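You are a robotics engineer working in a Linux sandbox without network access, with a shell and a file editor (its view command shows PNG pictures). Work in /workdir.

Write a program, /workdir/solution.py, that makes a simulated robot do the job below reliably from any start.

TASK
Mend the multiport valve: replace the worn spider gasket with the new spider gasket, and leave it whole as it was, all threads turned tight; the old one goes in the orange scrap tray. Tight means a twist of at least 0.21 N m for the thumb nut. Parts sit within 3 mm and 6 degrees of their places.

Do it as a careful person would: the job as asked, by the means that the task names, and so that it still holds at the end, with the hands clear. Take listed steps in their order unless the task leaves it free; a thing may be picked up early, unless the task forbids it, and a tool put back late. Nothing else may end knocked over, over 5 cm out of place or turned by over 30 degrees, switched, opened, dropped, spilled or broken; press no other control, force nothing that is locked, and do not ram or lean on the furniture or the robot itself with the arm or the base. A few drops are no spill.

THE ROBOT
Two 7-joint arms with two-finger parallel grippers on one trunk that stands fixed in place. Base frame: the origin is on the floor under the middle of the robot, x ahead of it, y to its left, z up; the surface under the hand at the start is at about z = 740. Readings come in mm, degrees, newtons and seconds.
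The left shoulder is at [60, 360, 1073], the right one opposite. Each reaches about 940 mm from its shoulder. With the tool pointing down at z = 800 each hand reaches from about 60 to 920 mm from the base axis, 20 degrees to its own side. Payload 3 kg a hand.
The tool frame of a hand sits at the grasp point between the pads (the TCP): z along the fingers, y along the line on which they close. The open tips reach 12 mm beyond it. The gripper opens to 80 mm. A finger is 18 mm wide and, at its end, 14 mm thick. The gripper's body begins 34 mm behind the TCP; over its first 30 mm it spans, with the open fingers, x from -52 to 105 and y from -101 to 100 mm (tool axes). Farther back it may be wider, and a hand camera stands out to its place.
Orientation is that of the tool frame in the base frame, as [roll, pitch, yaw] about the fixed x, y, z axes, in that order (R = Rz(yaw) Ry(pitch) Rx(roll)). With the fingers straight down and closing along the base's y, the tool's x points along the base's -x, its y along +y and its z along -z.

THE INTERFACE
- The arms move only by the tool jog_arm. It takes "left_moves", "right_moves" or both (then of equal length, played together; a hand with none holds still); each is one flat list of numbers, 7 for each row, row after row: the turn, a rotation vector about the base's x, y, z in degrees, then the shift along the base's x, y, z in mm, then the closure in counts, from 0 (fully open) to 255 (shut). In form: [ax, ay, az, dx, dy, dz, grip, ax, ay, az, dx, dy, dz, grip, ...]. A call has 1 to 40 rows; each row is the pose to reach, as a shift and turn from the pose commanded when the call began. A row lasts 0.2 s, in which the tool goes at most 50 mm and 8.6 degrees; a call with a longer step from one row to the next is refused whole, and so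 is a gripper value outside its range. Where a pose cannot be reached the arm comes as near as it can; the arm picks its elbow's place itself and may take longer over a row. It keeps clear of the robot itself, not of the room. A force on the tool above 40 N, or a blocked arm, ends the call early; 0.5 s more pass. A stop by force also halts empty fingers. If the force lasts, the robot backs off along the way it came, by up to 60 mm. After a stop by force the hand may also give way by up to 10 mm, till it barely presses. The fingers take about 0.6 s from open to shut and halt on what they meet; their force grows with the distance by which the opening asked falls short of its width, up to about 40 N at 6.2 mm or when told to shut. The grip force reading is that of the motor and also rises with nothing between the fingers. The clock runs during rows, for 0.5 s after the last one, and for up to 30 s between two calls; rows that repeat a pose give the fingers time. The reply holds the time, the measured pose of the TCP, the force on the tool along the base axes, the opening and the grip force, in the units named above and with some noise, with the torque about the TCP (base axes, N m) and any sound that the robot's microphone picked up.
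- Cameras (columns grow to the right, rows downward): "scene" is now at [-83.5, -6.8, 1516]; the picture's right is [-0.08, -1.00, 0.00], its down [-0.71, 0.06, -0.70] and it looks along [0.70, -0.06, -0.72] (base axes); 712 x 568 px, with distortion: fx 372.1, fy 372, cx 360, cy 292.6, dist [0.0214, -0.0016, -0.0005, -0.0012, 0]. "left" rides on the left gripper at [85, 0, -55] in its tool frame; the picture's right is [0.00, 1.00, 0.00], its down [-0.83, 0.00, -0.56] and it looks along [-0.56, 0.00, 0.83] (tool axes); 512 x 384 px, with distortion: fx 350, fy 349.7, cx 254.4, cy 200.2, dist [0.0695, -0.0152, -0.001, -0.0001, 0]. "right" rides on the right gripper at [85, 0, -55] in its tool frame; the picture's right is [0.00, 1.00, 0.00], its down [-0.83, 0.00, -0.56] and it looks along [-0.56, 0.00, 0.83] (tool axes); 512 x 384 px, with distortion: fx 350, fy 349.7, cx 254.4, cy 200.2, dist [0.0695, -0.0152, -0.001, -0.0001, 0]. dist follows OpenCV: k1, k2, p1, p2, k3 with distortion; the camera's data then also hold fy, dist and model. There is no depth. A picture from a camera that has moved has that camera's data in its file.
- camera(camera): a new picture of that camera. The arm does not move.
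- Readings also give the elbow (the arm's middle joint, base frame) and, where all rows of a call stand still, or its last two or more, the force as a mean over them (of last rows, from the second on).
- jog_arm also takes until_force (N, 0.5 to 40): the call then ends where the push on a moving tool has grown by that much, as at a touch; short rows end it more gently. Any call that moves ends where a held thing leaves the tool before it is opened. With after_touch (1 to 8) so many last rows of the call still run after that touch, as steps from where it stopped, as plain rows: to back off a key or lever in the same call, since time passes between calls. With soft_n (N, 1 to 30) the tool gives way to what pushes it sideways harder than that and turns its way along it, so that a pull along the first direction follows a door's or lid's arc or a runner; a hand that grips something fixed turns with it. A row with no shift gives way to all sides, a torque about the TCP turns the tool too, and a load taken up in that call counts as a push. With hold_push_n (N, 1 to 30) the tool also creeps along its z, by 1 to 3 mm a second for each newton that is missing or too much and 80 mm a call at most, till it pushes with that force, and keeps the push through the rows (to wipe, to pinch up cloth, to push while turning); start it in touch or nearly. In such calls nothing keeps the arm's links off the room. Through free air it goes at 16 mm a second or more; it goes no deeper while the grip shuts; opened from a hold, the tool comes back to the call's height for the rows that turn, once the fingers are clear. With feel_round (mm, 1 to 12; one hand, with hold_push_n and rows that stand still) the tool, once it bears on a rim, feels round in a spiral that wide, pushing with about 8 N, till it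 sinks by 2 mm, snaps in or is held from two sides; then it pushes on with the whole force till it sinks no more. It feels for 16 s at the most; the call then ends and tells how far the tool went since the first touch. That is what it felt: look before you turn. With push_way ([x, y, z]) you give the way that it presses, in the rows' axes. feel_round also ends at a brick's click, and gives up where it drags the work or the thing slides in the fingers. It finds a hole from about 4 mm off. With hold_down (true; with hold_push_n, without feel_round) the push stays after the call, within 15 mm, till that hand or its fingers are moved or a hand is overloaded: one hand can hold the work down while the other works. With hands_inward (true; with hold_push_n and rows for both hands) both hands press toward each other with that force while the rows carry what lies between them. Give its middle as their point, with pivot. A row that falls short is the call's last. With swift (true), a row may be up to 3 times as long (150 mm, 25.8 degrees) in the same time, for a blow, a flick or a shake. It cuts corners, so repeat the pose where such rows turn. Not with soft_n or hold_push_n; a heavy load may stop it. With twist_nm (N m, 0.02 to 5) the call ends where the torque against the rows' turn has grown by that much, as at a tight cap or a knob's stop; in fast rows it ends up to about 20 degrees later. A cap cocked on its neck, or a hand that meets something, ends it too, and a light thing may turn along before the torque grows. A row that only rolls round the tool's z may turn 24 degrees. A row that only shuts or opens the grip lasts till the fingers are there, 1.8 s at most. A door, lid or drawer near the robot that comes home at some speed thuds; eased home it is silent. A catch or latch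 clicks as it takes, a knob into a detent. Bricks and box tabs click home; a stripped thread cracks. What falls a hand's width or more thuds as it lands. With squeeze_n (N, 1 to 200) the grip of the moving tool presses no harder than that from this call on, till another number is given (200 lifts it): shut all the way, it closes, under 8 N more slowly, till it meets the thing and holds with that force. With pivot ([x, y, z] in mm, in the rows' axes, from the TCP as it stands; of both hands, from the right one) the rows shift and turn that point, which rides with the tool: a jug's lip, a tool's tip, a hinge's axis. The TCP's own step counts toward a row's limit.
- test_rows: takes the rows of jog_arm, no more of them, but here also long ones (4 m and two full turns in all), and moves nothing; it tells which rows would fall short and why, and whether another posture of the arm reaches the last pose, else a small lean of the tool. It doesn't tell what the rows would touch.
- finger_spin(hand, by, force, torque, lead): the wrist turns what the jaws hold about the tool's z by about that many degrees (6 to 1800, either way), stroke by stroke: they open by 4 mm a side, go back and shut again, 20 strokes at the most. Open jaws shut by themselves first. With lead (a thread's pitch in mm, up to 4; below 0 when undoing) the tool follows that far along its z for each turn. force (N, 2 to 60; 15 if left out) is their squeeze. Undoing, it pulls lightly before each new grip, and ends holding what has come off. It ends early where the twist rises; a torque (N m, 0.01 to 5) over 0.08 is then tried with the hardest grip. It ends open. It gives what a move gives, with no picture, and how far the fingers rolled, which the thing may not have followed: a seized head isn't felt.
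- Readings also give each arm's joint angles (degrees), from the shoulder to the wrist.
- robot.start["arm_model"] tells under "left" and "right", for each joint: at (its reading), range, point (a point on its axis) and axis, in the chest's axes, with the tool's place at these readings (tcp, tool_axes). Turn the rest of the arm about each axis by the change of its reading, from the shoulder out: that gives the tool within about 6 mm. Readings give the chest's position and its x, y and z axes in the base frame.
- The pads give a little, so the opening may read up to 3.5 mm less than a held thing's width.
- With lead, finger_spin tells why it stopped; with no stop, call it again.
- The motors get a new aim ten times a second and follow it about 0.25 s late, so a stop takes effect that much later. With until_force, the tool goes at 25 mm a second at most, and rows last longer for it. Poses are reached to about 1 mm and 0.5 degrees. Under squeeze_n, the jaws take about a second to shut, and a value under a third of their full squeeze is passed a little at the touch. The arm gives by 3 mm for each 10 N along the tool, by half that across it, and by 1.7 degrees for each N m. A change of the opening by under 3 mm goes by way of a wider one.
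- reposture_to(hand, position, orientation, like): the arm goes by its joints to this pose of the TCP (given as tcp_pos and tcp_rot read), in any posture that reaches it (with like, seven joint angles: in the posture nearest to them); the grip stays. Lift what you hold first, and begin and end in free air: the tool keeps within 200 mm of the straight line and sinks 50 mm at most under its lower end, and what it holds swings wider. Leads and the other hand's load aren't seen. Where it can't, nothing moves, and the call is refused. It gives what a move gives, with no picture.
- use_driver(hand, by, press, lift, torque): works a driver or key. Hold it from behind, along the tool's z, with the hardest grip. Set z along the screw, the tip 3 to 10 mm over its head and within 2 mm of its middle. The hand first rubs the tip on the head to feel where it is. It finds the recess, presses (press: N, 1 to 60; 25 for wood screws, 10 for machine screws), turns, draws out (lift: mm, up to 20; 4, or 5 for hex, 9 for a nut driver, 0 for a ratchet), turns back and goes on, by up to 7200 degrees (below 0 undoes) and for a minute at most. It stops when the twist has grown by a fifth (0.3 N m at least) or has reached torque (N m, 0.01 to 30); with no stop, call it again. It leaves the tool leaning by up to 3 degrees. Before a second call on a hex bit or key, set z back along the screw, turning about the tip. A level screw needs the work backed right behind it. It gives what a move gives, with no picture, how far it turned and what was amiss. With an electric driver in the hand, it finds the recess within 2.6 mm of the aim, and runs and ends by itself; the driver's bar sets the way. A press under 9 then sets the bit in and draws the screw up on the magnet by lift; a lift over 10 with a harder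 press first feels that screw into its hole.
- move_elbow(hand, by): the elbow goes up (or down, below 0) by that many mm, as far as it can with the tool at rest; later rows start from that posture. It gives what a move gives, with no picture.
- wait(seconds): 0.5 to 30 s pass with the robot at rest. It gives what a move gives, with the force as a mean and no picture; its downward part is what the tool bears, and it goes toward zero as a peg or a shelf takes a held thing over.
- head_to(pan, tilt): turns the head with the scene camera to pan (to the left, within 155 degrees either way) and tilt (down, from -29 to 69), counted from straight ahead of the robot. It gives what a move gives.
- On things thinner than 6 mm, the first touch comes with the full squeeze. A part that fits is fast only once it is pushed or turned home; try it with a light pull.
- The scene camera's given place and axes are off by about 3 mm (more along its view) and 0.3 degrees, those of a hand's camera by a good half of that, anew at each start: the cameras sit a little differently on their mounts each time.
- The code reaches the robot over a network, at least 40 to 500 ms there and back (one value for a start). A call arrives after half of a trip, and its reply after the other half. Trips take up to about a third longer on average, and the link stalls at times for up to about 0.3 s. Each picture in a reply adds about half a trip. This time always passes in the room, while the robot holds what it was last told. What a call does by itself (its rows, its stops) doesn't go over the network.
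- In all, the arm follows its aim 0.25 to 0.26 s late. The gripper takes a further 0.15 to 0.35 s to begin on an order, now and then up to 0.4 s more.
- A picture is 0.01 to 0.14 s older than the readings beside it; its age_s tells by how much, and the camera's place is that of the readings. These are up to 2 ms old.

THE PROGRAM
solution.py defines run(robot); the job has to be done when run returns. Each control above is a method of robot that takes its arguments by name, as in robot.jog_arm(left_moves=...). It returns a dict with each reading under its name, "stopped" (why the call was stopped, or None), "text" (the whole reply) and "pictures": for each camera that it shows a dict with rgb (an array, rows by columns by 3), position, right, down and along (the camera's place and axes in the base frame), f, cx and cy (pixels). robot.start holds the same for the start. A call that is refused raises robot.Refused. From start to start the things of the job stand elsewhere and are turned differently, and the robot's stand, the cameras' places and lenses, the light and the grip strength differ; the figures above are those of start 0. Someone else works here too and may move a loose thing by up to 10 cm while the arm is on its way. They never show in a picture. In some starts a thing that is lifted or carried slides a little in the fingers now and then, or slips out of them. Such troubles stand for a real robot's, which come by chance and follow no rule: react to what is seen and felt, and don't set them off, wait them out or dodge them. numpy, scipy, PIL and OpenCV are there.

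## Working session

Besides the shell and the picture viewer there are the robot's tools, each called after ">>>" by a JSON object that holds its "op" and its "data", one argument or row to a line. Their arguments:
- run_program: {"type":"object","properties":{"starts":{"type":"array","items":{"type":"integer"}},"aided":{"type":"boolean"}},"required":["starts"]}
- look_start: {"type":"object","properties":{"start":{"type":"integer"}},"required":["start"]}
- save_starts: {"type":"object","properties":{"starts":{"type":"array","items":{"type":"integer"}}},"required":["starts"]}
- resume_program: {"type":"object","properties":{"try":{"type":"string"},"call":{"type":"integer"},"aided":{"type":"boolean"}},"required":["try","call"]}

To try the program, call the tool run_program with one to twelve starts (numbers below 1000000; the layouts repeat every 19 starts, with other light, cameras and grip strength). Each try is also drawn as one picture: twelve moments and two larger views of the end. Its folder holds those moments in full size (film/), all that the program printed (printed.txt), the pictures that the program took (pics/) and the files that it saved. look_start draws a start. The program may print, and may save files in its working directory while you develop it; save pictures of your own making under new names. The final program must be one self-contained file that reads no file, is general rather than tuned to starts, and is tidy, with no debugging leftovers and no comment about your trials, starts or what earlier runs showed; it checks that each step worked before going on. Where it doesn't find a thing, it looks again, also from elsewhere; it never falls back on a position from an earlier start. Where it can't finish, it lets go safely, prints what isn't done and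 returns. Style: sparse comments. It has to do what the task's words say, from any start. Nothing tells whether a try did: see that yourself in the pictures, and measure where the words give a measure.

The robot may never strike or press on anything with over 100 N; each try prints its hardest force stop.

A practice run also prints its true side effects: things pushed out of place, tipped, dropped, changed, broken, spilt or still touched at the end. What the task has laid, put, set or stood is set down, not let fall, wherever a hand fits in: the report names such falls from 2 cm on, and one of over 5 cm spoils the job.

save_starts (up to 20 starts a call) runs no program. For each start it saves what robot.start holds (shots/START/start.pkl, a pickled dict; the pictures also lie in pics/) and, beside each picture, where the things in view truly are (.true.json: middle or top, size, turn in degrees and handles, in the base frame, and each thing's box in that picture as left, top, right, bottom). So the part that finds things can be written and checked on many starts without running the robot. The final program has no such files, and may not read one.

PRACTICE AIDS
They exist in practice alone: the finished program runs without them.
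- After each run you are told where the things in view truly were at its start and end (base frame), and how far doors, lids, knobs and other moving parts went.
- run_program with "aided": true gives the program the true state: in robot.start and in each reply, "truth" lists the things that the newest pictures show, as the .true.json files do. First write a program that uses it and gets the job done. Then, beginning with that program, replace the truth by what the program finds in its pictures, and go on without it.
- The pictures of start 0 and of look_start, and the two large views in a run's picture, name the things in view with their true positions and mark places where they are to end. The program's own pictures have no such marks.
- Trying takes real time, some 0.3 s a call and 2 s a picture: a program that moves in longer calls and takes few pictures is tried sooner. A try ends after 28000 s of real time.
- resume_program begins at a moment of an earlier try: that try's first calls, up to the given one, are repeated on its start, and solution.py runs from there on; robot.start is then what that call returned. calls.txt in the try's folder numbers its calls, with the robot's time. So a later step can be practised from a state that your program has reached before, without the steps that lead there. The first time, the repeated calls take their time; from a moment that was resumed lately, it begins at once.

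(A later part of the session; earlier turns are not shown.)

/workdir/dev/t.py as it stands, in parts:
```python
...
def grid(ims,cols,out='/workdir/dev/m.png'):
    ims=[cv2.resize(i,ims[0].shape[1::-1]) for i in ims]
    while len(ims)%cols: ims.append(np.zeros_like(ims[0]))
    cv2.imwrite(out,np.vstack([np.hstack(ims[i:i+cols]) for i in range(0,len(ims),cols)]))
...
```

View /workdir/dev/m.png

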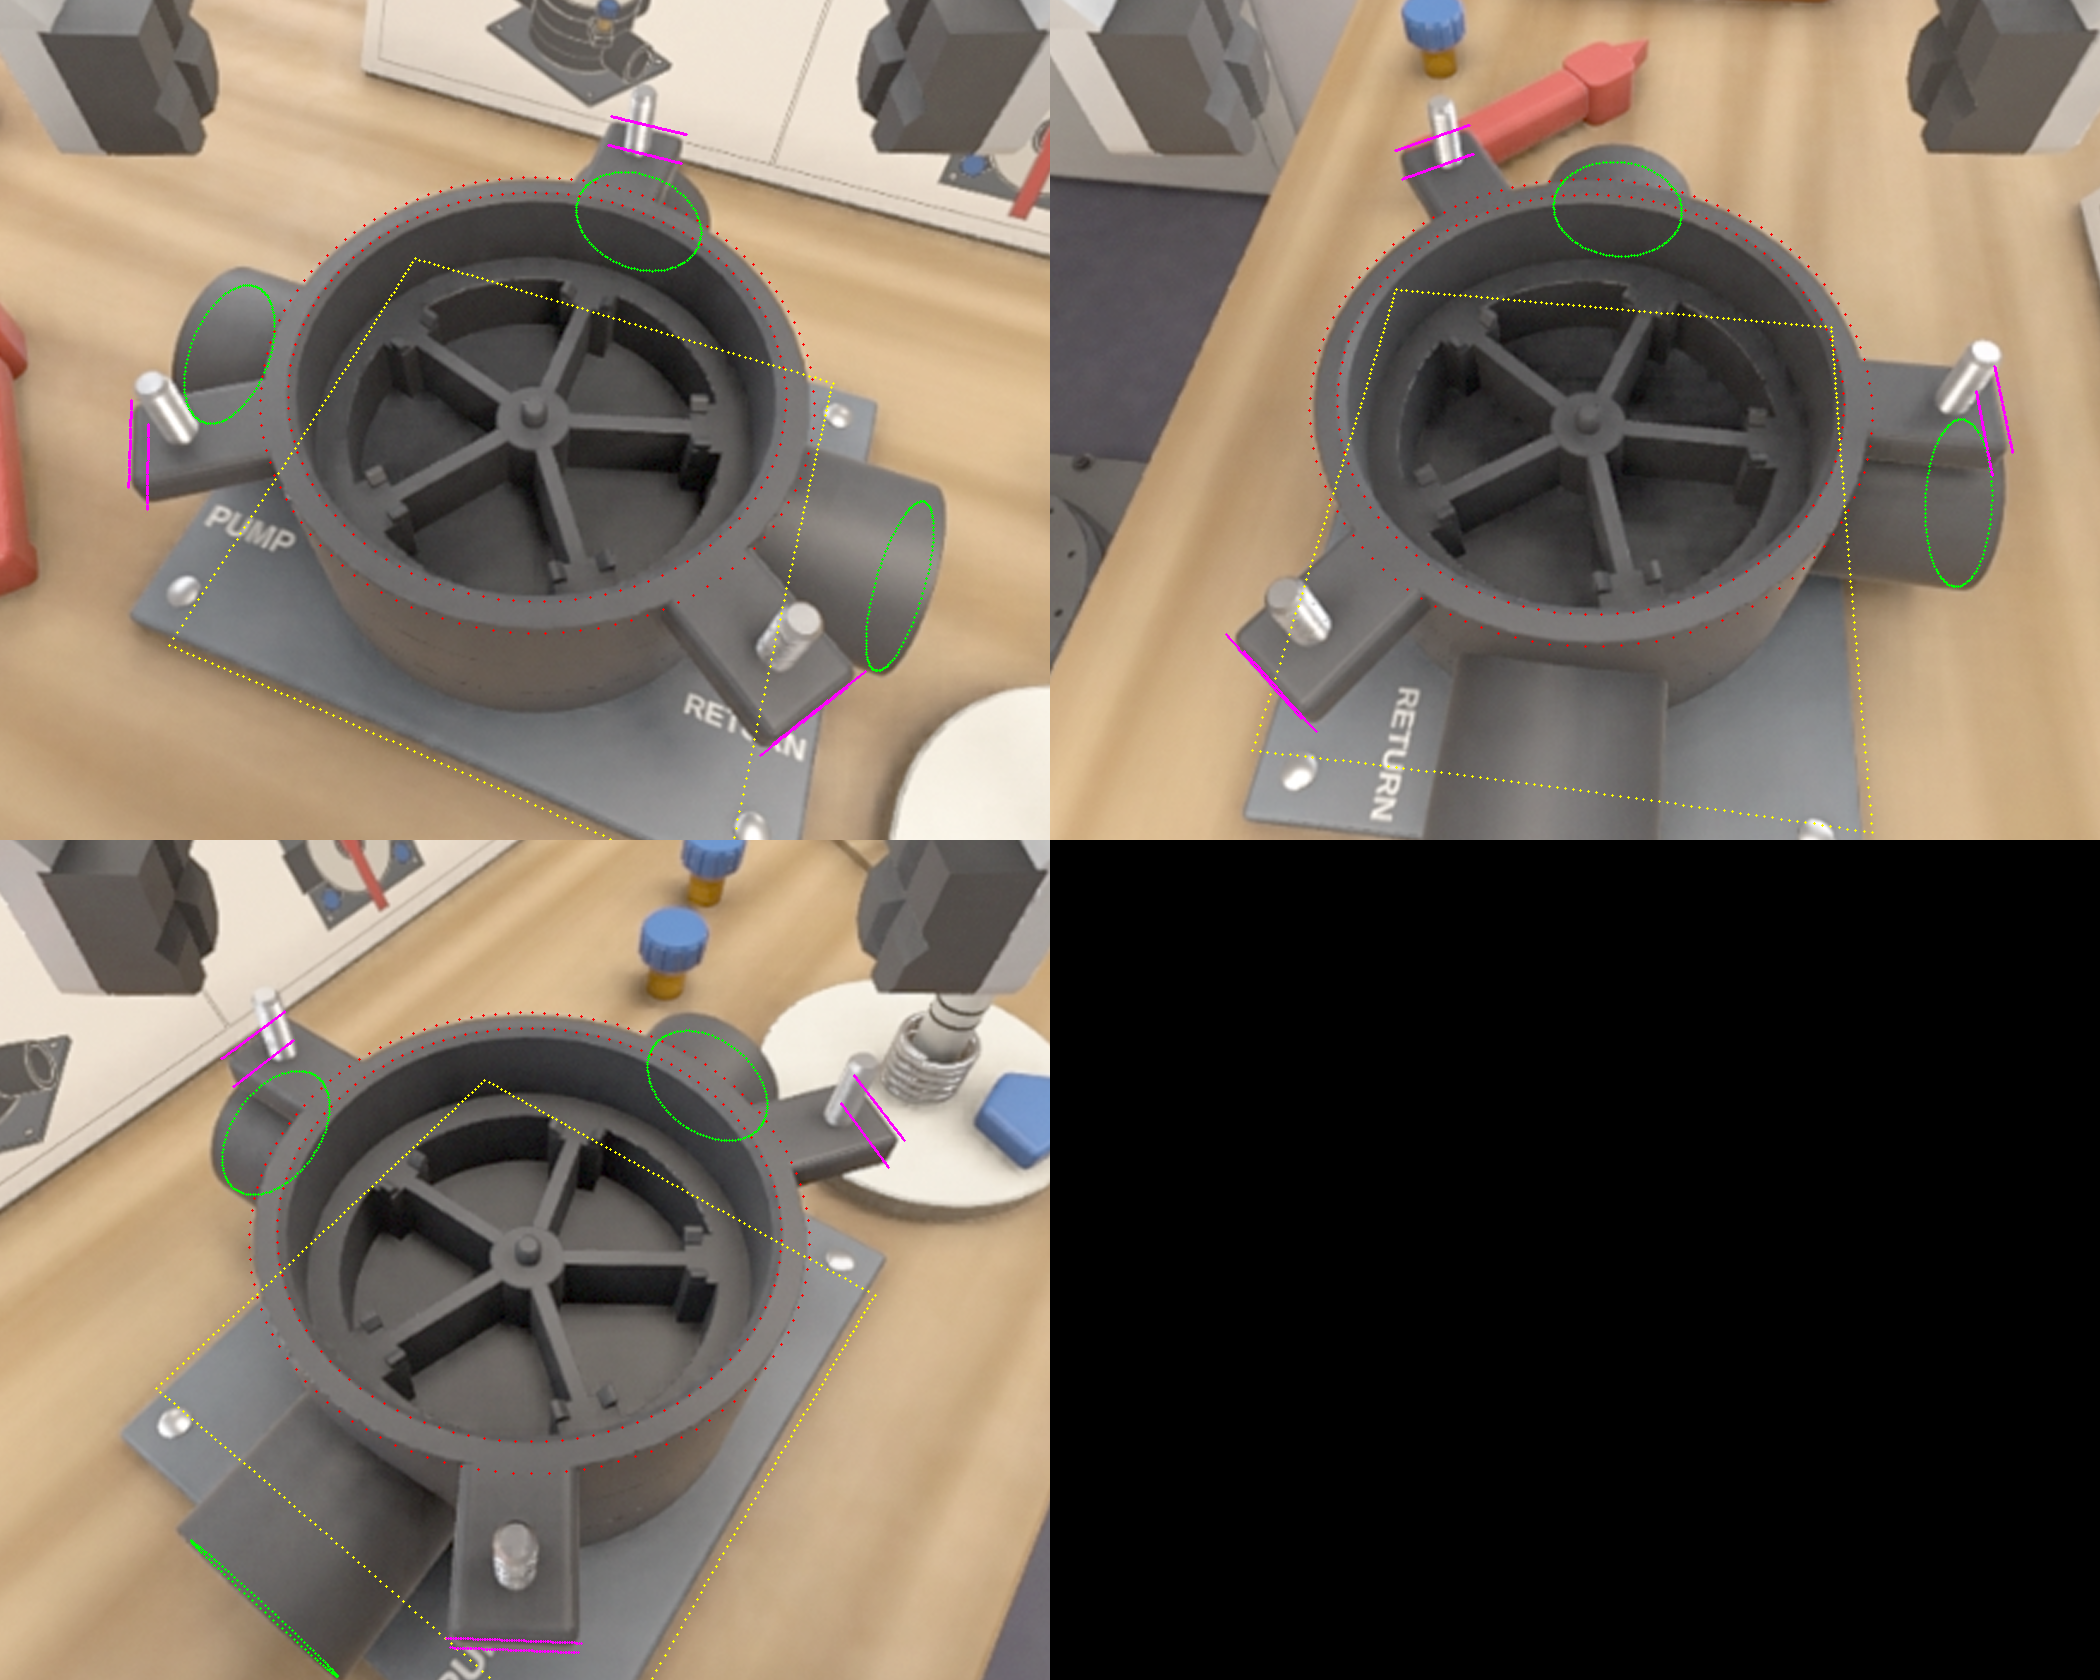

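```bash
cd /workdir && for f in dev/build.sh dev/resume.sh dev/proxy.py dev/tail.py dev/t.py dev/x2.py dev/mock.py dev/w5.py; do echo "=== $f"; cat $f; done; ls runs shots | head -80; nproc; free -g
```

```text
=== dev/build.sh
#!/bin/bash
cd /workdir
if [ "$1" = final ]; then cat src/*.py > solution.py; else cat src/*.py dev/proxy.py dev/tail.py $1 > solution.py; fi
python3 -m py_compile solution.py && wc -l solution.py
=== dev/resume.sh
#!/bin/bash
# resume.sh RUN CALL [experiment]
cd /workdir
python3 -c "
import zlib,base64
print('RESUME=($2,%r)'%base64.b64encode(zlib.compress(open('runs/$1/state$2.pkl','rb').read())))" > /tmp/resume.py
cat src/*.py dev/proxy.py dev/tail.py /tmp/resume.py $3 > solution.py
python3 -m py_compile solution.py && wc -c solution.py
=== dev/proxy.py

# ---- practice logging (not part of the program)
_log=open('log.txt','w',buffering=1)
np.set_printoptions(precision=2,suppress=True,linewidth=220)
def log(*a): _log.write(' '.join(str(x) for x in a)+'\n')
def show(T): return 'None' if T is None else f'{T[:3,3]} yaw {yaw_of(T):.1f} tilt {tilt_of(T):.1f}'
class Proxy:
    def __init__(s,r): s._r=r; s.start=r.start; s.Refused=r.Refused; s.n=0; s.truth=r.start.get('truth',[]); s.t=0; s.w=None
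    def __getattr__(s,name):
        f=getattr(s._r,name)
        def call(**kw):
            try: rep=f(**kw)
            except s.Refused as e:
                log('REFUSED',name,e); raise
            s.n+=1
            if name=='test_rows':
                log(f'#{s.n} test_rows',rep if isinstance(rep,str) else {k:v for k,v in rep.items() if k!='pictures'}); return rep
            s.t=rep.get('time',s.t)
            sides=[d for d in ('left','right') if d+'_moves' in kw or d in (kw.get('camera'),kw.get('hand'))]
            opt={k:(len(v)//7 if k.endswith('moves') else v) for k,v in kw.items()}
            line=f"#{s.n} {s.t:.1f} {name[:3]} "+','.join(f'{k[:7]}={v}' for k,v in opt.items())
            for d in sides:
                if name!='camera': line+=f" p{rep[d+'_tcp_pos']} r{rep[d+'_tcp_rot']} F{rep[d+'_wrist_force']} Mz{rep[d+'_moment'][2]} w{rep[d+'_grip_width']} g{rep[d+'_grasp_force']} j7 {rep[d+'_joint angles'][6]}".replace(', ',' ')
            log(line)
            if 'left_grip_width' in rep: s.w={d:rep[d+'_grip_width'] for d in ('left','right')}
            ex=[l for l in rep['text'].split('\n') if l.strip() and not l.startswith(('left_','right_','time','chest','head pan','stops so far','left joints allow','right joints allow'))]
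            if ex and name!='camera': log('     >>',' | '.join(ex)[:170])
            if name=='camera' and 'truth' in rep:
                s.truth=rep['truth']
                import json
                open('truth.txt','a').write(json.dumps({'n':s.n,'truth':rep['truth'],'w':s.w})+'\n')
            return rep
        return call
    def tell(s,*names):
        for o in s.truth:
            if any(n in o['name'] for n in names) and 'centre' in o: log('   T',o['name'],o['centre'],'yaw',o['yaw'],'tilt',o['tilt'],o['foot_top_z'])
=== dev/tail.py
import traceback,functools,pickle
_run=run
def _tell(robot,part,pose=None):
    key={'thumb':'thumb nut','worn':'worn','new':'new spider','scrap':'orange'}.get(part.name.split()[0],part.name)
    pose=part.pose if pose is None else pose
    c=[o for o in robot.truth if key in o['name'] and 'centre' in o]
    if not c or pose is None: return ''
    off={'handle':(-36,0,12),'cover':(16,0,23.5),'rotor':(0,0,42),'thumb':(0,0,17),'scrap':(0,0,12.5)}.get(part.name.split()[0],(0,0,3.5))
    e=apply(pose,off); o=min(c,key=lambda o:np.linalg.norm(e-o['centre']))
    return f" | est-true {e-o['centre']} dyaw {wrap(yaw_of(pose)-o['yaw']-90,part.symmetry):.1f} true {o['centre']} yaw {o['yaw']+90} tilt {o['tilt']}"
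def _wrap(cls,name,after=None):
    f=getattr(cls,name)
    @functools.wraps(f)
    def g(self,*a,**k):
        names=[x.name for x in a if isinstance(x,Thing)]
        if after is None: log('==',name,*names)
        try: r=f(self,*a,**k)
        except Mishap as m:
            if not getattr(m,'logged',0): log('!! MISHAP in',name,m); m.logged=1
            raise
        if after: after(self,r,*a)
        return r
    setattr(cls,name,g)
for n in ('pick','park','scrap','seat','unscrew','screw','recover'): _wrap(Job,n)
_wrap(Job,'calibrate',lambda s,r,arm,*a: log('-- calibrate',arm.side,show(r),'mount',json.dumps(list(arm.mount))))
_wrap(Job,'locate',lambda s,r,arm,t,*a: log('-- locate',t.name,show(t.pose),_tell(s.robot,t)))
_wrap(Job,'reach_for',lambda s,r,arm,t,*a: log('-- reach_for',t.name,show(t.pose),_tell(s.robot,t)))
_wrap(Job,'vacancy',lambda s,r,arm,t,*a: log('-- vacancy',t.name,show(r)))
def _regard(s,r,arm):
    t=arm.load; nom=t.nominal; D=inv(t.grip)@nom
    log('-- regard',t.name,'slide',D[:3,3],Rotation.from_matrix(D[:3,:3]).as_rotvec(degrees=True),'q',np.round(_q[-7:],2),_tell(s.robot,t,arm.tool@inv(t.grip)))
_wrap(Job,'regard',_regard)
_wrap(Job,'choose_grip',lambda s,r,arm,t,*a: setattr(t,'nominal',t.grip))
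_wrap(Job,'sink',lambda s,r,arm,t,T: log('-- sink',t.name,r,'off',arm.tool[:3,3]-T[:3,3]))
_wrap(Job,'spot',lambda s,r,v,t,g: log('-- spot',t.name,show(r),'q',np.round(_q[-4:],2)))
import json
_fit=fit; _q=[]
def fit(*a,**k):
    r=_fit(*a,**k); _q.append(r[1]); return r
_print=print
def print(*a): _print(*a); log('PRINT',*a)
def run(robot):
    try: _run(Proxy(robot))
    except Exception:
        log(traceback.format_exc()); raise

# checkpoints
import io,base64,zlib
RESUME=None
class _P(pickle.Pickler):
    def persistent_id(s,o):
        if isinstance(o,Proxy): return 'robot'
        if isinstance(o,type) and o.__name__ in globals() and o.__module__==Job.__module__: return 'C'+o.__name__
def _dump(job):
    for a in (job.left,job.right): a.reply={k:v for k,v in a.reply.items() if k not in('pictures','arm_model')}
    with open(f'state{job.robot.n}.pkl','wb') as f: _P(f).dump(job.__dict__)
def _load(job,data):
    class U(pickle.Unpickler):
        def persistent_load(s,k): return job.robot if k=='robot' else globals()[k[1:]]
    job.__dict__.update(U(io.BytesIO(data)).load())
_transfer,_prepare,_init=Job.transfer,Job.prepare,Job.__init__
def _tr(s,*a,**k):
    s.count=getattr(s,'count',0)+1
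    if s.count<=getattr(s,'done',0): return
    _transfer(s,*a,**k); s.done=s.count; log('== CHECKPOINT',s.done,'call',s.robot.n); _dump(s)
def _prep(s):
    if RESUME is None: _prepare(s); log('== CHECKPOINT 0 call',s.robot.n); _dump(s)
def _in(s,robot):
    if RESUME is None: return _init(s,robot)
    s.robot=robot; robot.n=RESUME[0]; _load(s,zlib.decompress(base64.b64decode(RESUME[1]))); s.count=0
Job.transfer,Job.prepare,Job.__init__=_tr,_prep,_in
=== dev/t.py
import sys,json,glob,os
sys.path.insert(0,'/workdir/dev')
import numpy as np
np.set_printoptions(precision=2,suppress=True,linewidth=200)
for f in sorted(glob.glob('/workdir/src/[a-c]_*.py')): exec(open(f).read())
CAM=np.eye(4); CAM[:3,:3]=np.array([[0,1,0],[-0.8273,0,-0.5618],[-0.5618,0,0.8273]]).T; CAM[:3,3]=[85,0,-55]
def LV(f,mount=None,opening=80):
    c=json.load(open(f.replace('.png','.json'))); c['rgb']=cv2.imread(f)[:,:,::-1].copy()
    mount=np.zeros(6) if mount is None else mount
    v=View(c,mount)
    if 'scene' not in f: v=View(c,mount,v.given@inv(CAM),opening)
    v.raw=c['rgb']; v.name=f
    return v
def show(T): return f'{T[:3,3]} yaw {yaw_of(T):.2f} tilt {tilt_of(T):.2f}'
def draw(v,items,sc=2,mask=True):
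    im=cv2.resize(v.raw[:,:,::-1],None,fx=sc,fy=sc,interpolation=cv2.INTER_CUBIC)
    if mask:
        cs,_=cv2.findContours(cv2.resize(v.clear,None,fx=sc,fy=sc,interpolation=0),cv2.RETR_LIST,cv2.CHAIN_APPROX_NONE); cv2.drawContours(im,cs,-1,(255,0,255),1)
    for model,T in items:
        for s in model:
            P=s.outline(apply(inv(T),v.camera[:3,3]))[0]
            for u in v.project(apply(T,P)):
                cv2.circle(im,tuple(np.round(((u+.5)*sc-.5)*16).astype(int).tolist()),18,(0,255,0),-1,cv2.LINE_AA,4)
    return im if 'scene' in v.name else im[::-1,::-1].copy()
def grid(ims,cols,out='/workdir/dev/m.png'):
    ims=[cv2.resize(i,ims[0].shape[1::-1]) for i in ims]
    while len(ims)%cols: ims.append(np.zeros_like(ims[0]))
    cv2.imwrite(out,np.vstack([np.hstack(ims[i:i+cols]) for i in range(0,len(ims),cols)]))
def top(v,c,half,s=4,gain=1,gridstep=10):
    g=(np.arange(int(2*half*s))+.5)/s-half
    Y,X=np.meshgrid(-g,-g)
    uv=v.project(np.c_[X.ravel()+c[0],Y.ravel()+c[1],np.full(X.size,c[2])]).reshape(X.shape+(2,)).astype(np.float32)
    im=cv2.remap(v.raw[:,:,::-1],uv[...,0],uv[...,1],cv2.INTER_CUBIC)
    im=(im.astype(np.float32)*gain).clip(0,255).astype(np.uint8)
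    if gridstep:
        for a in range(-int(half//gridstep)*gridstep,int(half)+1,gridstep):
            for b in range(-int(half//gridstep)*gridstep,int(half)+1,gridstep):
                cv2.circle(im,(int((half-b)*s),int((half-a)*s)),2 if a==0 or b==0 else 1,(0,255,255),-1)
    return im
import re
def truths(run):
    return {j['n']:j for j in map(json.loads,open(f'/workdir/runs/{run}/truth.txt'))}
def RV(run,n,mounts=None):
    f=glob.glob(f'/workdir/runs/{run}/pics/{n:03d}_*.png')[0]; side=f[:-4].split('_')[-1]
    w=truths(run)[n]['w'].get(side,80) if os.path.exists(f'/workdir/runs/{run}/truth.txt') else 80
    v=LV(f,None if mounts is None else mounts.get(side),w); v.side=side; return v
import functools
@functools.lru_cache(None)
def cams(run):
    ns=[int(l.split()[0]) for l in open(f'/workdir/runs/{run}/calls.txt') if l.split()[-1]=='camera']
    fs=sorted([f for f in glob.glob(f'/workdir/runs/{run}/pics/*.png') if not os.path.basename(f).startswith('000')],key=lambda f:int(os.path.basename(f).split('_')[0]))
    assert len(ns)==len(fs),(len(ns),len(fs))
    return dict(zip(ns,fs))
@functools.lru_cache(None)
def widths(run):
    w={'left':80,'right':80}; out={}
    for l in open(f'/workdir/runs/{run}/log.txt'):
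        m=re.match(r'#(\d+) \S+ jog (left|right).* w([\d.-]+) g',l)
        if m: w[m[2]]=float(m[3])
        m=re.match(r'#(\d+) \S+ cam camera=(\w+)',l)
        if m: out[int(m[1])]=w.get(m[2],80)
    return out
def RV(run,n,mounts=None):
    f=cams(run)[n]; side=f[:-4].split('_')[-1]
    v=LV(f,None if mounts is None else mounts.get(side),widths(run)[n]); v.side=side; return v
VV={0:(680,-110),1:(680,-60),2:(730,-110),3:(680,-110),4:(780,-110),5:(780,40),6:(680,40),7:(730,40),8:(680,-10),9:(730,-110),10:(680,-110),11:(680,-60),12:(780,-60),13:(780,-110),14:(680,-160),15:(730,-110),16:(730,-110),17:(680,40),18:(680,-60)}
def vmodel(rd=69.3,zd=109.6,rn=14.4,z0=116.5,z1=129.8,rc=92.1,an=125):
    return [arc(rd,zd,zd,'pale')]+[arc(rn,z0,z1,'blue',polar(rc,a),gap=2) for a in (0,an,-an)]
@functools.lru_cache(None)
def cal15(s):
    run=f'015_start{s}'; M={'left':np.zeros(6),'right':np.zeros(6)}; V=VV[s]
    vs=[RV(run,n,M) for n in cams(run) if 4<n<34]
    vs=[v for v in vs if np.linalg.norm(v.project(np.array([[*V,850]]))[0]-[256,192])<90]
    T,q=fit(vs,vmodel(),pose_at([*V,740]),[.3,.3,.3,.01,.01,.1],mounts=list(M.values()))
    return M,vs
@functools.lru_cache(None)
def cal0():
    m=np.zeros(6); vs=[LV(f'/workdir/runs/002_start0/pics/{n:03d}_right.png',m) for n in (14,16,19,21)]
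    fit(vs,vmodel(),pose_at([680,-110,740]),[.2,.2,.2,.01,.01,.1],mounts=[m]); return m,vs
def resid(vs,model,T):
    e=np.concatenate([((v.project(apply(T,e[:,:3]))-e[:,5:7])*e[:,3:5]).sum(1) for v in vs for e in [edges(v,model,T,3)]])
    return np.mean(e**2/(e**2+.5))
def tune(model,base,data,slack,iters=3,d=.4,skip=()):
    data=[list(x) for x in data]
    def cost(k):
        out=[]
        for x in data:
            T,q=fit(x[0],model(**k),x[1],slack,reaches=(2.5,)); out.append(resid(x[0],model(**k),T))
        return np.mean(out)
    for it in range(iters):
        for k in base:
            if k in skip: continue
            c=[cost({**base,k:base[k]+e}) for e in (-d,0,d)]
            base[k]=float(base[k]+np.clip(d/2*(c[0]-c[2])/max(c[0]-2*c[1]+c[2],1e-6),-2*d,2*d))
        print({k:round(v,2) for k,v in base.items()},round(cost(base),3))
    return base
def plane(v,T,half,s=4,gain=1,gridstep=10):
    g=(np.arange(int(2*half*s))+.5)/s-half
    Y,X=np.meshgrid(-g,-g)
    uv=v.project(apply(T,np.c_[X.ravel(),Y.ravel(),np.zeros(X.size)])).reshape(X.shape+(2,)).astype(np.float32)
    im=(cv2.remap(v.raw[:,:,::-1],uv[...,0],uv[...,1],cv2.INTER_CUBIC).astype(np.float32)*gain).clip(0,255).astype(np.uint8)
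    for a in range(-int(half//gridstep)*gridstep,int(half)+1,gridstep):
        for b in range(-int(half//gridstep)*gridstep,int(half)+1,gridstep):
            cv2.circle(im,(int((half-b)*s),int((half-a)*s)),2 if a==0 or b==0 else 1,(0,255,255),-1)
    return im
def mounts(run):
    return {l.split()[2]:np.array(json.loads(l.split("mount")[1])) for l in open(f"/workdir/runs/{run}/log.txt") if l.startswith("-- calibrate")}
OFF={'handle':(-36,0,12),'cover':(16,0,23.5),'rotor':(0,0,42),'nut':(0,0,17),'worn':(0,0,3.5),'new':(0,0,3.5)}
def tpose(run,n,key,near=None):
    c=[o for o in truths(run)[n]['truth'] if key in o['name'] and 'centre' in o]
    if near is not None: c.sort(key=lambda o:np.linalg.norm(np.array(o['centre'])-near))
    o=c[0]; return pose_at(o['centre'],o['yaw']+90)@pose_at(-np.array(OFF[key],float))
=== dev/x2.py

def around(job,arm,h=80):
    for turn in (0,75,-75):
        job.look(arm,apply(job.valve,(0,0,h)),230,turn)
def fumble(job,arm,part,offset,way):
    """release while passing over the valve"""
    above=part.entry+10
    job.hover(arm,pose_at(np.array(way)*170)@part.seat,above,look=False)
    rows=arm.leg([],arm.p-np.array(way)*(170-offset+37),step=30)
    rows[-2:]=[(p,y,l,part.width+14) for p,y,l,_ in rows[-2:]]
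    arm.load=None; arm.play(rows+[rows[-1]]*2); part.pose=raised(part.seat,above)
    arm.go(arm.p+UP*40,jaws=60)
def work(job):
    job.prepare(); a=job.main; job.done=0
    around(job,a)
    job.transfer(job.left,job.worn,job.scrap)
    around(job,a)
    job.pick(job.right,job.new,job.new.seat)
    fumble(job,a,job.new,30,(0,-1,0))
    around(job,a)
Job.work=work
=== dev/mock.py
# geometry-only dry run: real scene picture, ideal arms, no contacts
import sys,pickle,glob,json,time
import numpy as np
np.set_printoptions(precision=1,suppress=True,linewidth=200)
for f in sorted(glob.glob('/workdir/src/*.py')): exec(compile(open(f).read(),f,'exec'))
real_search,real_fit=search,fit
class Fake:
    class Refused(Exception): pass
    def __init__(s,n):
        s.start=pickle.load(open(f'/workdir/shots/{n}/start.pkl','rb')); s.r=dict(s.start); s.t=0; s.calls=0; s.pics=0; s.width=0; s.spun=0; s.minspare=99
        s.home=(sorted(glob.glob(f'/workdir/runs/016_start{n}/pics/*scene.png'))+[None,None])[1]
        s.truth={o['name']:o for o in json.load(open(glob.glob(f'/workdir/shots/{n}/pics/*scene.true.json')[0]))['things']}
    def head_to(s,**k): pass
    def camera(s,camera):
        s.pics+=1; p=dict(s.start['pictures'][camera])
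        if camera=='scene' and s.home: p=json.load(open(s.home.replace('.png','.json'))); p['rgb']=cv2.imread(s.home)[:,:,::-1].copy()
        if camera!='scene':
            a=getattr(job,camera); C=a.tool@a.eye; p.update(position=C[:3,3],right=C[:3,0],down=C[:3,1],along=C[:3,2])
        return {'pictures':{camera:p}}
    def jog_arm(s,**k):
        side='left' if 'left_moves' in k else 'right'; a=getattr(job,side); rows=np.array(k[side+'_moves']).reshape(-1,7); assert len(rows)<=40
        T0=a.tool; last=T0; stopped=None; s.calls+=1; s.t+=.7+.2*len(rows)
        for r in rows:
            T=np.eye(4); T[:3,:3]=Rotation.from_rotvec(r[:3],degrees=True).as_matrix()@T0[:3,:3]; T[:3,3]=T0[:3,3]+r[3:6]
            v=Rotation.from_matrix((inv(last)@T)[:3,:3]).as_rotvec(degrees=True); m=3 if k.get('swift') else 1
            assert np.linalg.norm(T[:3,3]-last[:3,3])<=50*m and (np.linalg.norm(v)<=8.6*m or (flat(v)<.01 and abs(v[2])<=24)),(v,k.keys())
            if a.spare(T)<-3: s.minspare=min(s.minspare,a.spare(T))
            if 'twist_nm' in k:
                if s.spun>2100: stopped='twist'; T=last; break
                s.spun+=np.linalg.norm(v)
            last=T
        if k.get('until_force')==4: T[2,3]+=8; stopped='force'
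        if k.get('until_force')==3.5: T[2,3]+=10; stopped='force'
        if k.get('until_force')==5 and a.load: T[2,3]+=3; stopped='force'; s.spun=0
        s.r=dict(s.r); s.r[side+'_tcp_pos']=T[:3,3]; s.r[side+'_tcp_rot']=Rotation.from_matrix(T[:3,:3]).as_euler('xyz',degrees=True)
        w=80*(1-rows[-1,6]/255); s.r[side+'_grip_width']=w if w>1 else s.width
        j=list(s.r[side+'_joint angles']); j[6]=a.sign*(a.aim(T)[1]-a.bearing(T[:3,3])); s.r[side+'_joint angles']=j
        s.r['stopped']=stopped; s.r['text']=''
        return s.r
def search(view,model,guess,radius,turns,cell=1.5,count=1):
    if view.tool is None: return real_search(view,model,guess,radius,turns,cell,count)
    if model is VALVE: c=robot.truth['valve cover']['centre']; return [(pose_at([round(c[0]-16,-1),c[1],740]),1)]
    return [(guess,1)]
def fit(views,model,pose,*a,**k):
    return real_fit(views,model,pose,*a,**k) if views[0].tool is None else (pose,.9)
class J(Job):
    def spot(s,view,thing,guess): return guess
    def shut(s,arm,part): robot.width=part.width; Job.shut(s,arm,part)
    def choose_grip(s,arm,part,goal=None):
        Job.choose_grip(s,arm,part,goal); p,y,l=arm.aim(part.pose@part.grip)
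        if abs(l)>4 or VERB: print('   grip',part.name,arm.side,p,round(y),round(l),round(arm.spare(part.pose@part.grip)))
    def swing(s,arm):
        r=Job.swing(s,arm)
        if abs(arm.lean)>4: print('   swing',np.array(r))
        return r
    def vacancy(s,*a):
        t=time.time(); r=Job.vacancy(s,*a); parked.append(placed(a[1].posts,r)); spots.append(f'{a[1].name[:6]}{(r[:2,3]-s.valve[:2,3]).round()}'); s.tv=max(getattr(s,'tv',0),time.time()-t); return r
VERB=len(sys.argv)==2
import cv2
ims=[]
for n in map(int,sys.argv[1:]):
    robot=Fake(n); job=J(robot); spots=[]; parked=[]
    try: job.work()
    except Mishap as m: print('FAIL',m)
    print(n,job.valve[:2,3],job.main.side,'t',round(robot.t),'calls',robot.calls,'pics',robot.pics,'minspare',round(robot.minspare),'plan s',round(getattr(job,'tv',0),1),' '.join(spots),flush=True)
    sc=.6; im=top2(robot,job,sc) if 0 else None
    if robot.home:
        v=View(robot.camera('scene')['pictures']['scene'],job.scene_mount); V=job.valve[:3,3]
        g=lambda n,h:(h-(np.arange(int(n*sc))+.5)/sc)
        Y,X=np.meshgrid(g(1700,850),g(500,270)); P=np.c_[X.ravel(),Y.ravel(),0*X.ravel()]+V
        uv=v.project(P).reshape(X.shape+(2,)).astype(np.float32); im=cv2.remap(v.rgb[:,:,::-1].astype(np.uint8),uv[...,0],uv[...,1],1)
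        im[(job.room(P[:,:2])<3).reshape(X.shape)]//=2
        px=lambda x,y:(int((850-y+V[1])*sc),int((270-x+V[0])*sc))
        cv2.circle(im,px(*job.main.shoulder[:2]),int(785*sc),(0,255,255),1)
        for x,y,r,_ in np.vstack([job.fixtures[1:]]+parked): cv2.circle(im,px(x,y),int(r*sc),(0,255,0),1)
        cv2.imwrite(f'/tmp/plan{n}.png',im)
=== dev/w5.py
exec(open('/workdir/dev/t.py').read())
M=mounts('018_start0'); V=pose_at([680.46,-110.39,740.29])
ims=[]
for n in (189,191,193):
    v=LV(f'/workdir/runs/020_start0/pics/{n}_right.png',M['right']); v.raw=(255*(v.raw/255.)**.6).astype(np.uint8)
    im=draw(v,[],sc=2.4,mask=False)[::-1,::-1].copy()
    def pl(P,c):
        for u in v.project(apply(V,P)): cv2.circle(im,tuple(np.round((u+.5)*2.4-.5).astype(int).tolist()),1,c,-1)
    t=np.linspace(0,360,120)
    for a in (90,-90,0):
        R=pose_at(0,a); pl(apply(R,np.c_[np.full(120,112),25*np.cos(np.radians(t)),36+25*np.sin(np.radians(t))]),(0,255,0))
    s=np.linspace(-1,1,80)
    for a in range(0,360,90): pl(apply(pose_at(0,a),np.c_[np.full(80,88),88*s,np.full(80,6)]),(0,255,255))
    pl(np.array([polar(73,a,88) for a in t]),(0,0,255)); pl(np.array([polar(66,a,88) for a in t]),(0,0,255))
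    for a in NUT_ANGLES:
        for z in (88,76): pl(apply(pose_at(0,a),np.c_[np.full(80,105),13*s,np.full(80,z)]),(255,0,255))
    ims.append(im[::-1,::-1][60:900,100:1150])
grid(ims,2)
runs:
002_start0
003_start0
004_start0
005_start0
006_start0
007_start0
008_start0
009_start0
009_start1
009_start10
009_start14
009_start18
009_start3
010_start0
011_start0
012_start0
013_start0
013_start1
013_start10
013_start3
014_start12
014_start17
014_start5
014_start9
015_start12
015_start17
015_start5
015_start9
016_start0
016_start12
016_start13
016_start17
016_start2
016_start4
016_start5
016_start7
017_start0
017_start12
017_start17
017_start2
018_start0
018_start12
018_start17
018_start2
019_start2
020_start0

shots:
0
1
10
11
12
13
14
15
16
17
18
2
3
4
5
6
7
8
9
2
               total        used        free      shared  buff/cache   available
Mem:               3           0           3           0           0           3
Swap:              0           0           0
```

```bash
cd /workdir && grep -h -A1 "test_rows" runs/*/log.txt | head -12 | cut -c1-600; grep -n "regard new\|regard worn" -B2 runs/018_start*/log.txt | cut -c1-260; cat > dev/w6.py <<'E'
exec(open('/workdir/dev/t.py').read())
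ims=[]
fs=[f'/workdir/runs/020_start0/pics/{n}_right.png' for n in (162,164,209,211)]
for f in fs:
    im=cv2.imread(f); ims.append(cv2.resize((255*(im/255.)**.6).astype(np.uint8)[::-1,::-1],None,fx=1.6,fy=1.6,interpolation=cv2.INTER_CUBIC))
grid(ims,2)
E
python3 dev/w6.py
```

```text
#73 test_rows {'stopped': None, 'text': 'right hand would fall short: row 12, 13, 14, 15, 16, 17, 18 (row 12: the arm is stretched; short by 1.0 mm and 5.0 degrees; no clear posture reaches the last pose from here)', 'right hand would fall short': 'row 12, 13, 14, 15, 16, 17, 18 (row 12: the arm is stretched; short by 1.0 mm and 5.0 degrees; no clear posture reaches the last pose from here)', 'truth': [{'name': 'new spider gasket', 'centre': [783.0, -326.0, 763.0], 'size': [124.0, 124.0, 7.0], 'yaw': -80.0, 'tilt': 0, 'foot_top_z': [760.0, 767.0]}, {'name': 'valve cover', 'centre': [796.0, -60
#74 test_rows {'stopped': None, 'text': 'right hand would fall short: row 10, 11, 12, 13, 14, 15, 16, 17, 18 (row 10: joint 2, 7 at its end (1 is at the shoulder); short by 1.0 mm and 6.0 degrees; no clear posture reaches the last pose from here)', 'right hand would fall short': 'row 10, 11, 12, 13, 14, 15, 16, 17, 18 (row 10: joint 2, 7 at its end (1 is at the shoulder); short by 1.0 mm and 6.0 degrees; no clear posture reaches the last pose from here)', 'truth': [{'name': 'new spider gasket', 'centre': [783.0, -326.0, 763.0], 'size': [124.0, 124.0, 7.0], 'yaw': -80.0, 'tilt': 0, 'foot_top_z'
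#75 test_rows {'stopped': None, 'text': 'right hand would fall short: row 13, 14, 15, 16, 17, 18 (row 13: the arm is stretched; short by 2.0 mm and 5.0 degrees; no clear posture reaches the last pose from here)', 'right hand would fall short': 'row 13, 14, 15, 16, 17, 18 (row 13: the arm is stretched; short by 2.0 mm and 5.0 degrees; no clear posture reaches the last pose from here)', 'truth': [{'name': 'new spider gasket', 'centre': [783.0, -326.0, 763.0], 'size': [124.0, 124.0, 7.0], 'yaw': -80.0, 'tilt': 0, 'foot_top_z': [760.0, 767.0]}, {'name': 'valve cover', 'centre': [796.0, -60.0, 851.
#76 test_rows {'stopped': None, 'text': 'right hand would fall short: row 10, 11, 12, 13, 14, 15, 16, 17, 18 (row 10: joint 2, 7 at its end (1 is at the shoulder); short by 0.0 mm and 6.0 degrees; no clear posture reaches the last pose from here)', 'right hand would fall short': 'row 10, 11, 12, 13, 14, 15, 16, 17, 18 (row 10: joint 2, 7 at its end (1 is at the shoulder); short by 0.0 mm and 6.0 degrees; no clear posture reaches the last pose from here)', 'truth': [{'name': 'new spider gasket', 'centre': [783.0, -326.0, 763.0], 'size': [124.0, 124.0, 7.0], 'yaw': -80.0, 'tilt': 0, 'foot_top_z'
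#77 92.3 jog right_m=4 p[872.2 -60.0 867.7] r[-179.6 -29.8 -12.2] F[0.0 1.0 -0.1] Mz0.02 w40.5 g0.1 j7 -125.2
--
#72 test_rows {'stopped': None, 'text': 'left hand would fall short: row 9, 10, 11, 12, 13, 14, 15, 16, 17, 18 (row 9: joint 7 at its end (1 is at the shoulder); short by 0.0 mm and 4.0 degrees; no clear posture reaches the last pose from here)', 'left hand would fall short': 'row 9, 10, 11, 12, 13, 14, 15, 16, 17, 18 (row 9: joint 7 at its end (1 is at the shoulder); short by 0.0 mm and 4.0 degrees; no clear posture reaches the last pose from here)', 'truth': [{'name': 'new spider gasket', 'centre': [797.0, -276.0, 763.0], 'size': [124.0, 124.0, 7.0], 'yaw': -82.0, 'tilt': 0, 'foot_top_z': [7
#73 test_rows {'stopped': None, 'text': 'left hand would fall short: row 11, 12, 13, 14, 15, 16, 17, 18 (row 11: the arm is stretched; short by 3.0 mm and 6.0 degrees; no clear posture reaches the last pose from here)', 'left hand would fall short': 'row 11, 12, 13, 14, 15, 16, 17, 18 (row 11: the arm is stretched; short by 3.0 mm and 6.0 degrees; no clear posture reaches the last pose from here)', 'truth': [{'name': 'new spider gasket', 'centre': [797.0, -276.0, 763.0], 'size': [124.0, 124.0, 7.0], 'yaw': -82.0, 'tilt': 0, 'foot_top_z': [760.0, 767.0]}, {'name': 'valve cover', 'centre': [797.
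#74 test_rows {'stopped': None, 'text': 'left hand would fall short: row 10, 11, 12, 13, 14, 15, 16, 17, 18 (row 10: joint 2, 7 at its end (1 is at the shoulder); short by 3.0 mm and 7.0 degrees; no clear posture reaches the last pose from here)', 'left hand would fall short': 'row 10, 11, 12, 13, 14, 15, 16, 17, 18 (row 10: joint 2, 7 at its end (1 is at the shoulder); short by 3.0 mm and 7.0 degrees; no clear posture reaches the last pose from here)', 'truth': [{'name': 'new spider gasket', 'centre': [797.0, -276.0, 763.0], 'size': [124.0, 124.0, 7.0], 'yaw': -82.0, 'tilt': 0, 'foot_top_z': 
#75 test_rows {'stopped': None, 'text': 'left hand would fall short: row 12, 13, 14, 15, 16, 17, 18 (row 12: the arm is stretched; short by 2.0 mm and 5.0 degrees; no clear posture reaches the last pose from here)', 'left hand would fall short': 'row 12, 13, 14, 15, 16, 17, 18 (row 12: the arm is stretched; short by 2.0 mm and 5.0 degrees; no clear posture reaches the last pose from here)', 'truth': [{'name': 'new spider gasket', 'centre': [797.0, -276.0, 763.0], 'size': [124.0, 124.0, 7.0], 'yaw': -82.0, 'tilt': 0, 'foot_top_z': [760.0, 767.0]}, {'name': 'valve cover', 'centre': [797.0, 40.0,
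#76 84.9 jog left_mo=2 p[871.7 39.8 866.6] r[179.9 -30.1 -33.6] F[-0.2 -0.2 0.2] Mz0.0 w40.7 g0.2 j7 -182.1
runs/018_start0/log.txt-189-#133 417.7 jog left_mo=16 p[711.8 259.6 817.3] r[179.9 0.0 -72.1] F[-0.2 0.1 -0.7] Mz0.01 w6.1 g40.2 j7 105.5
runs/018_start0/log.txt-190-#134 417.7 cam camera=left
runs/018_start0/log.txt:191:-- regard worn gasket slide [ 0.45 -0.33 -0.13] [0.01 0.59 0.08] q [0.84 0.86 0.86 0.84 0.85 0.86 0.85]  | est-true [0.47 0.64 0.11] dyaw -0.2 true [702.0, 289.0, 808.0] yaw 144.0 tilt 0
--
runs/018_start0/log.txt-218-#152 453.2 jog right_m=17 p[670.5 -339.1 883.4] r[179.8 0.0 -72.1] F[-0.3 -0.8 -0.2] Mz0.04 w5.9 g40.3 j7 -83.5
runs/018_start0/log.txt-219-#153 453.2 cam camera=right
runs/018_start0/log.txt:220:-- regard new gasket slide [0. 0. 0.] [0. 0. 0.] q [0.31 0.31 0.38 0.26 0.35 0.3  0.28]  | est-true [-0.37 -0.66  0.4 ] dyaw -0.1 true [661.0, -308.0, 874.0] yaw 72.0 tilt 0
--
runs/018_start12/log.txt-210-#154 493.1 jog left_mo=15 p[811.6 311.8 814.8] r[-179.9 11.9 -71.9] F[-0.3 -0.1 -0.7] Mz-0.03 w5.6 g45.2 j7 107.8
runs/018_start12/log.txt-211-#155 493.1 cam camera=left
runs/018_start12/log.txt:212:-- regard worn gasket slide [-0.03  0.88 -0.18] [-0.06  0.43 -0.38] q [0.76 0.76 0.75 0.76 0.4  0.76 0.76]  | est-true [-0.32 -1.2  -1.31] dyaw 0.5 true [801.0, 343.0, 807.0] yaw 144.0 tilt 0
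--
runs/018_start12/log.txt-239-#173 528.3 jog right_m=11 p[734.1 -279.5 882.1] r[179.7 -0.1 -144.4] F[0.7 0.2 -0.9] Mz-0.02 w6.1 g44.3 j7 -15.4
runs/018_start12/log.txt-240-#174 528.3 cam camera=right
runs/018_start12/log.txt:241:-- regard new gasket slide [ 0.78  0.68 -0.92] [-0.03 -0.15 -0.43] q [0.5  0.52 0.5  0.5  0.45 0.52 0.42]  | est-true [-1.07  0.46  1.05] dyaw 0.0 true [760.0, -261.0, 873.0] yaw 72.0 tilt 0
--
runs/018_start17/log.txt-189-#132 415.6 jog left_mo=14 p[712.7 409.3 817.9] r[179.8 -0.1 -72.5] F[-0.6 -0.9 0.3] Mz0.03 w5.7 g43.2 j7 96.8
runs/018_start17/log.txt-190-#133 415.6 cam camera=left
runs/018_start17/log.txt:191:-- regard worn gasket slide [-0.02  0.08 -0.39] [-0.15  0.59  0.04] q [0.86 0.86 0.86 0.87 0.87 0.88 0.86]  | est-true [ 0.99 -1.3   0.9 ] dyaw -0.5 true [702.0, 441.0, 808.0] yaw 144.0 tilt 0
--
runs/018_start17/log.txt-217-#150 447.5 jog right_m=12 p[634.0 -180.3 881.9] r[179.9 -0.3 -144.2] F[0.4 -0.5 -0.3] Mz-0.02 w5.8 g43.3 j7 -11.5
runs/018_start17/log.txt-218-#151 447.5 cam camera=right
runs/018_start17/log.txt:219:-- regard new gasket slide [-0.85 -0.08  0.14] [-0.09 -0.39  0.09] q [0.48 0.48 0.49 0.33 0.5  0.5  0.51]  | est-true [-1.29 -0.16  1.8 ] dyaw -0.3 true [662.0, -161.0, 871.0] yaw 0.0 tilt 0
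```

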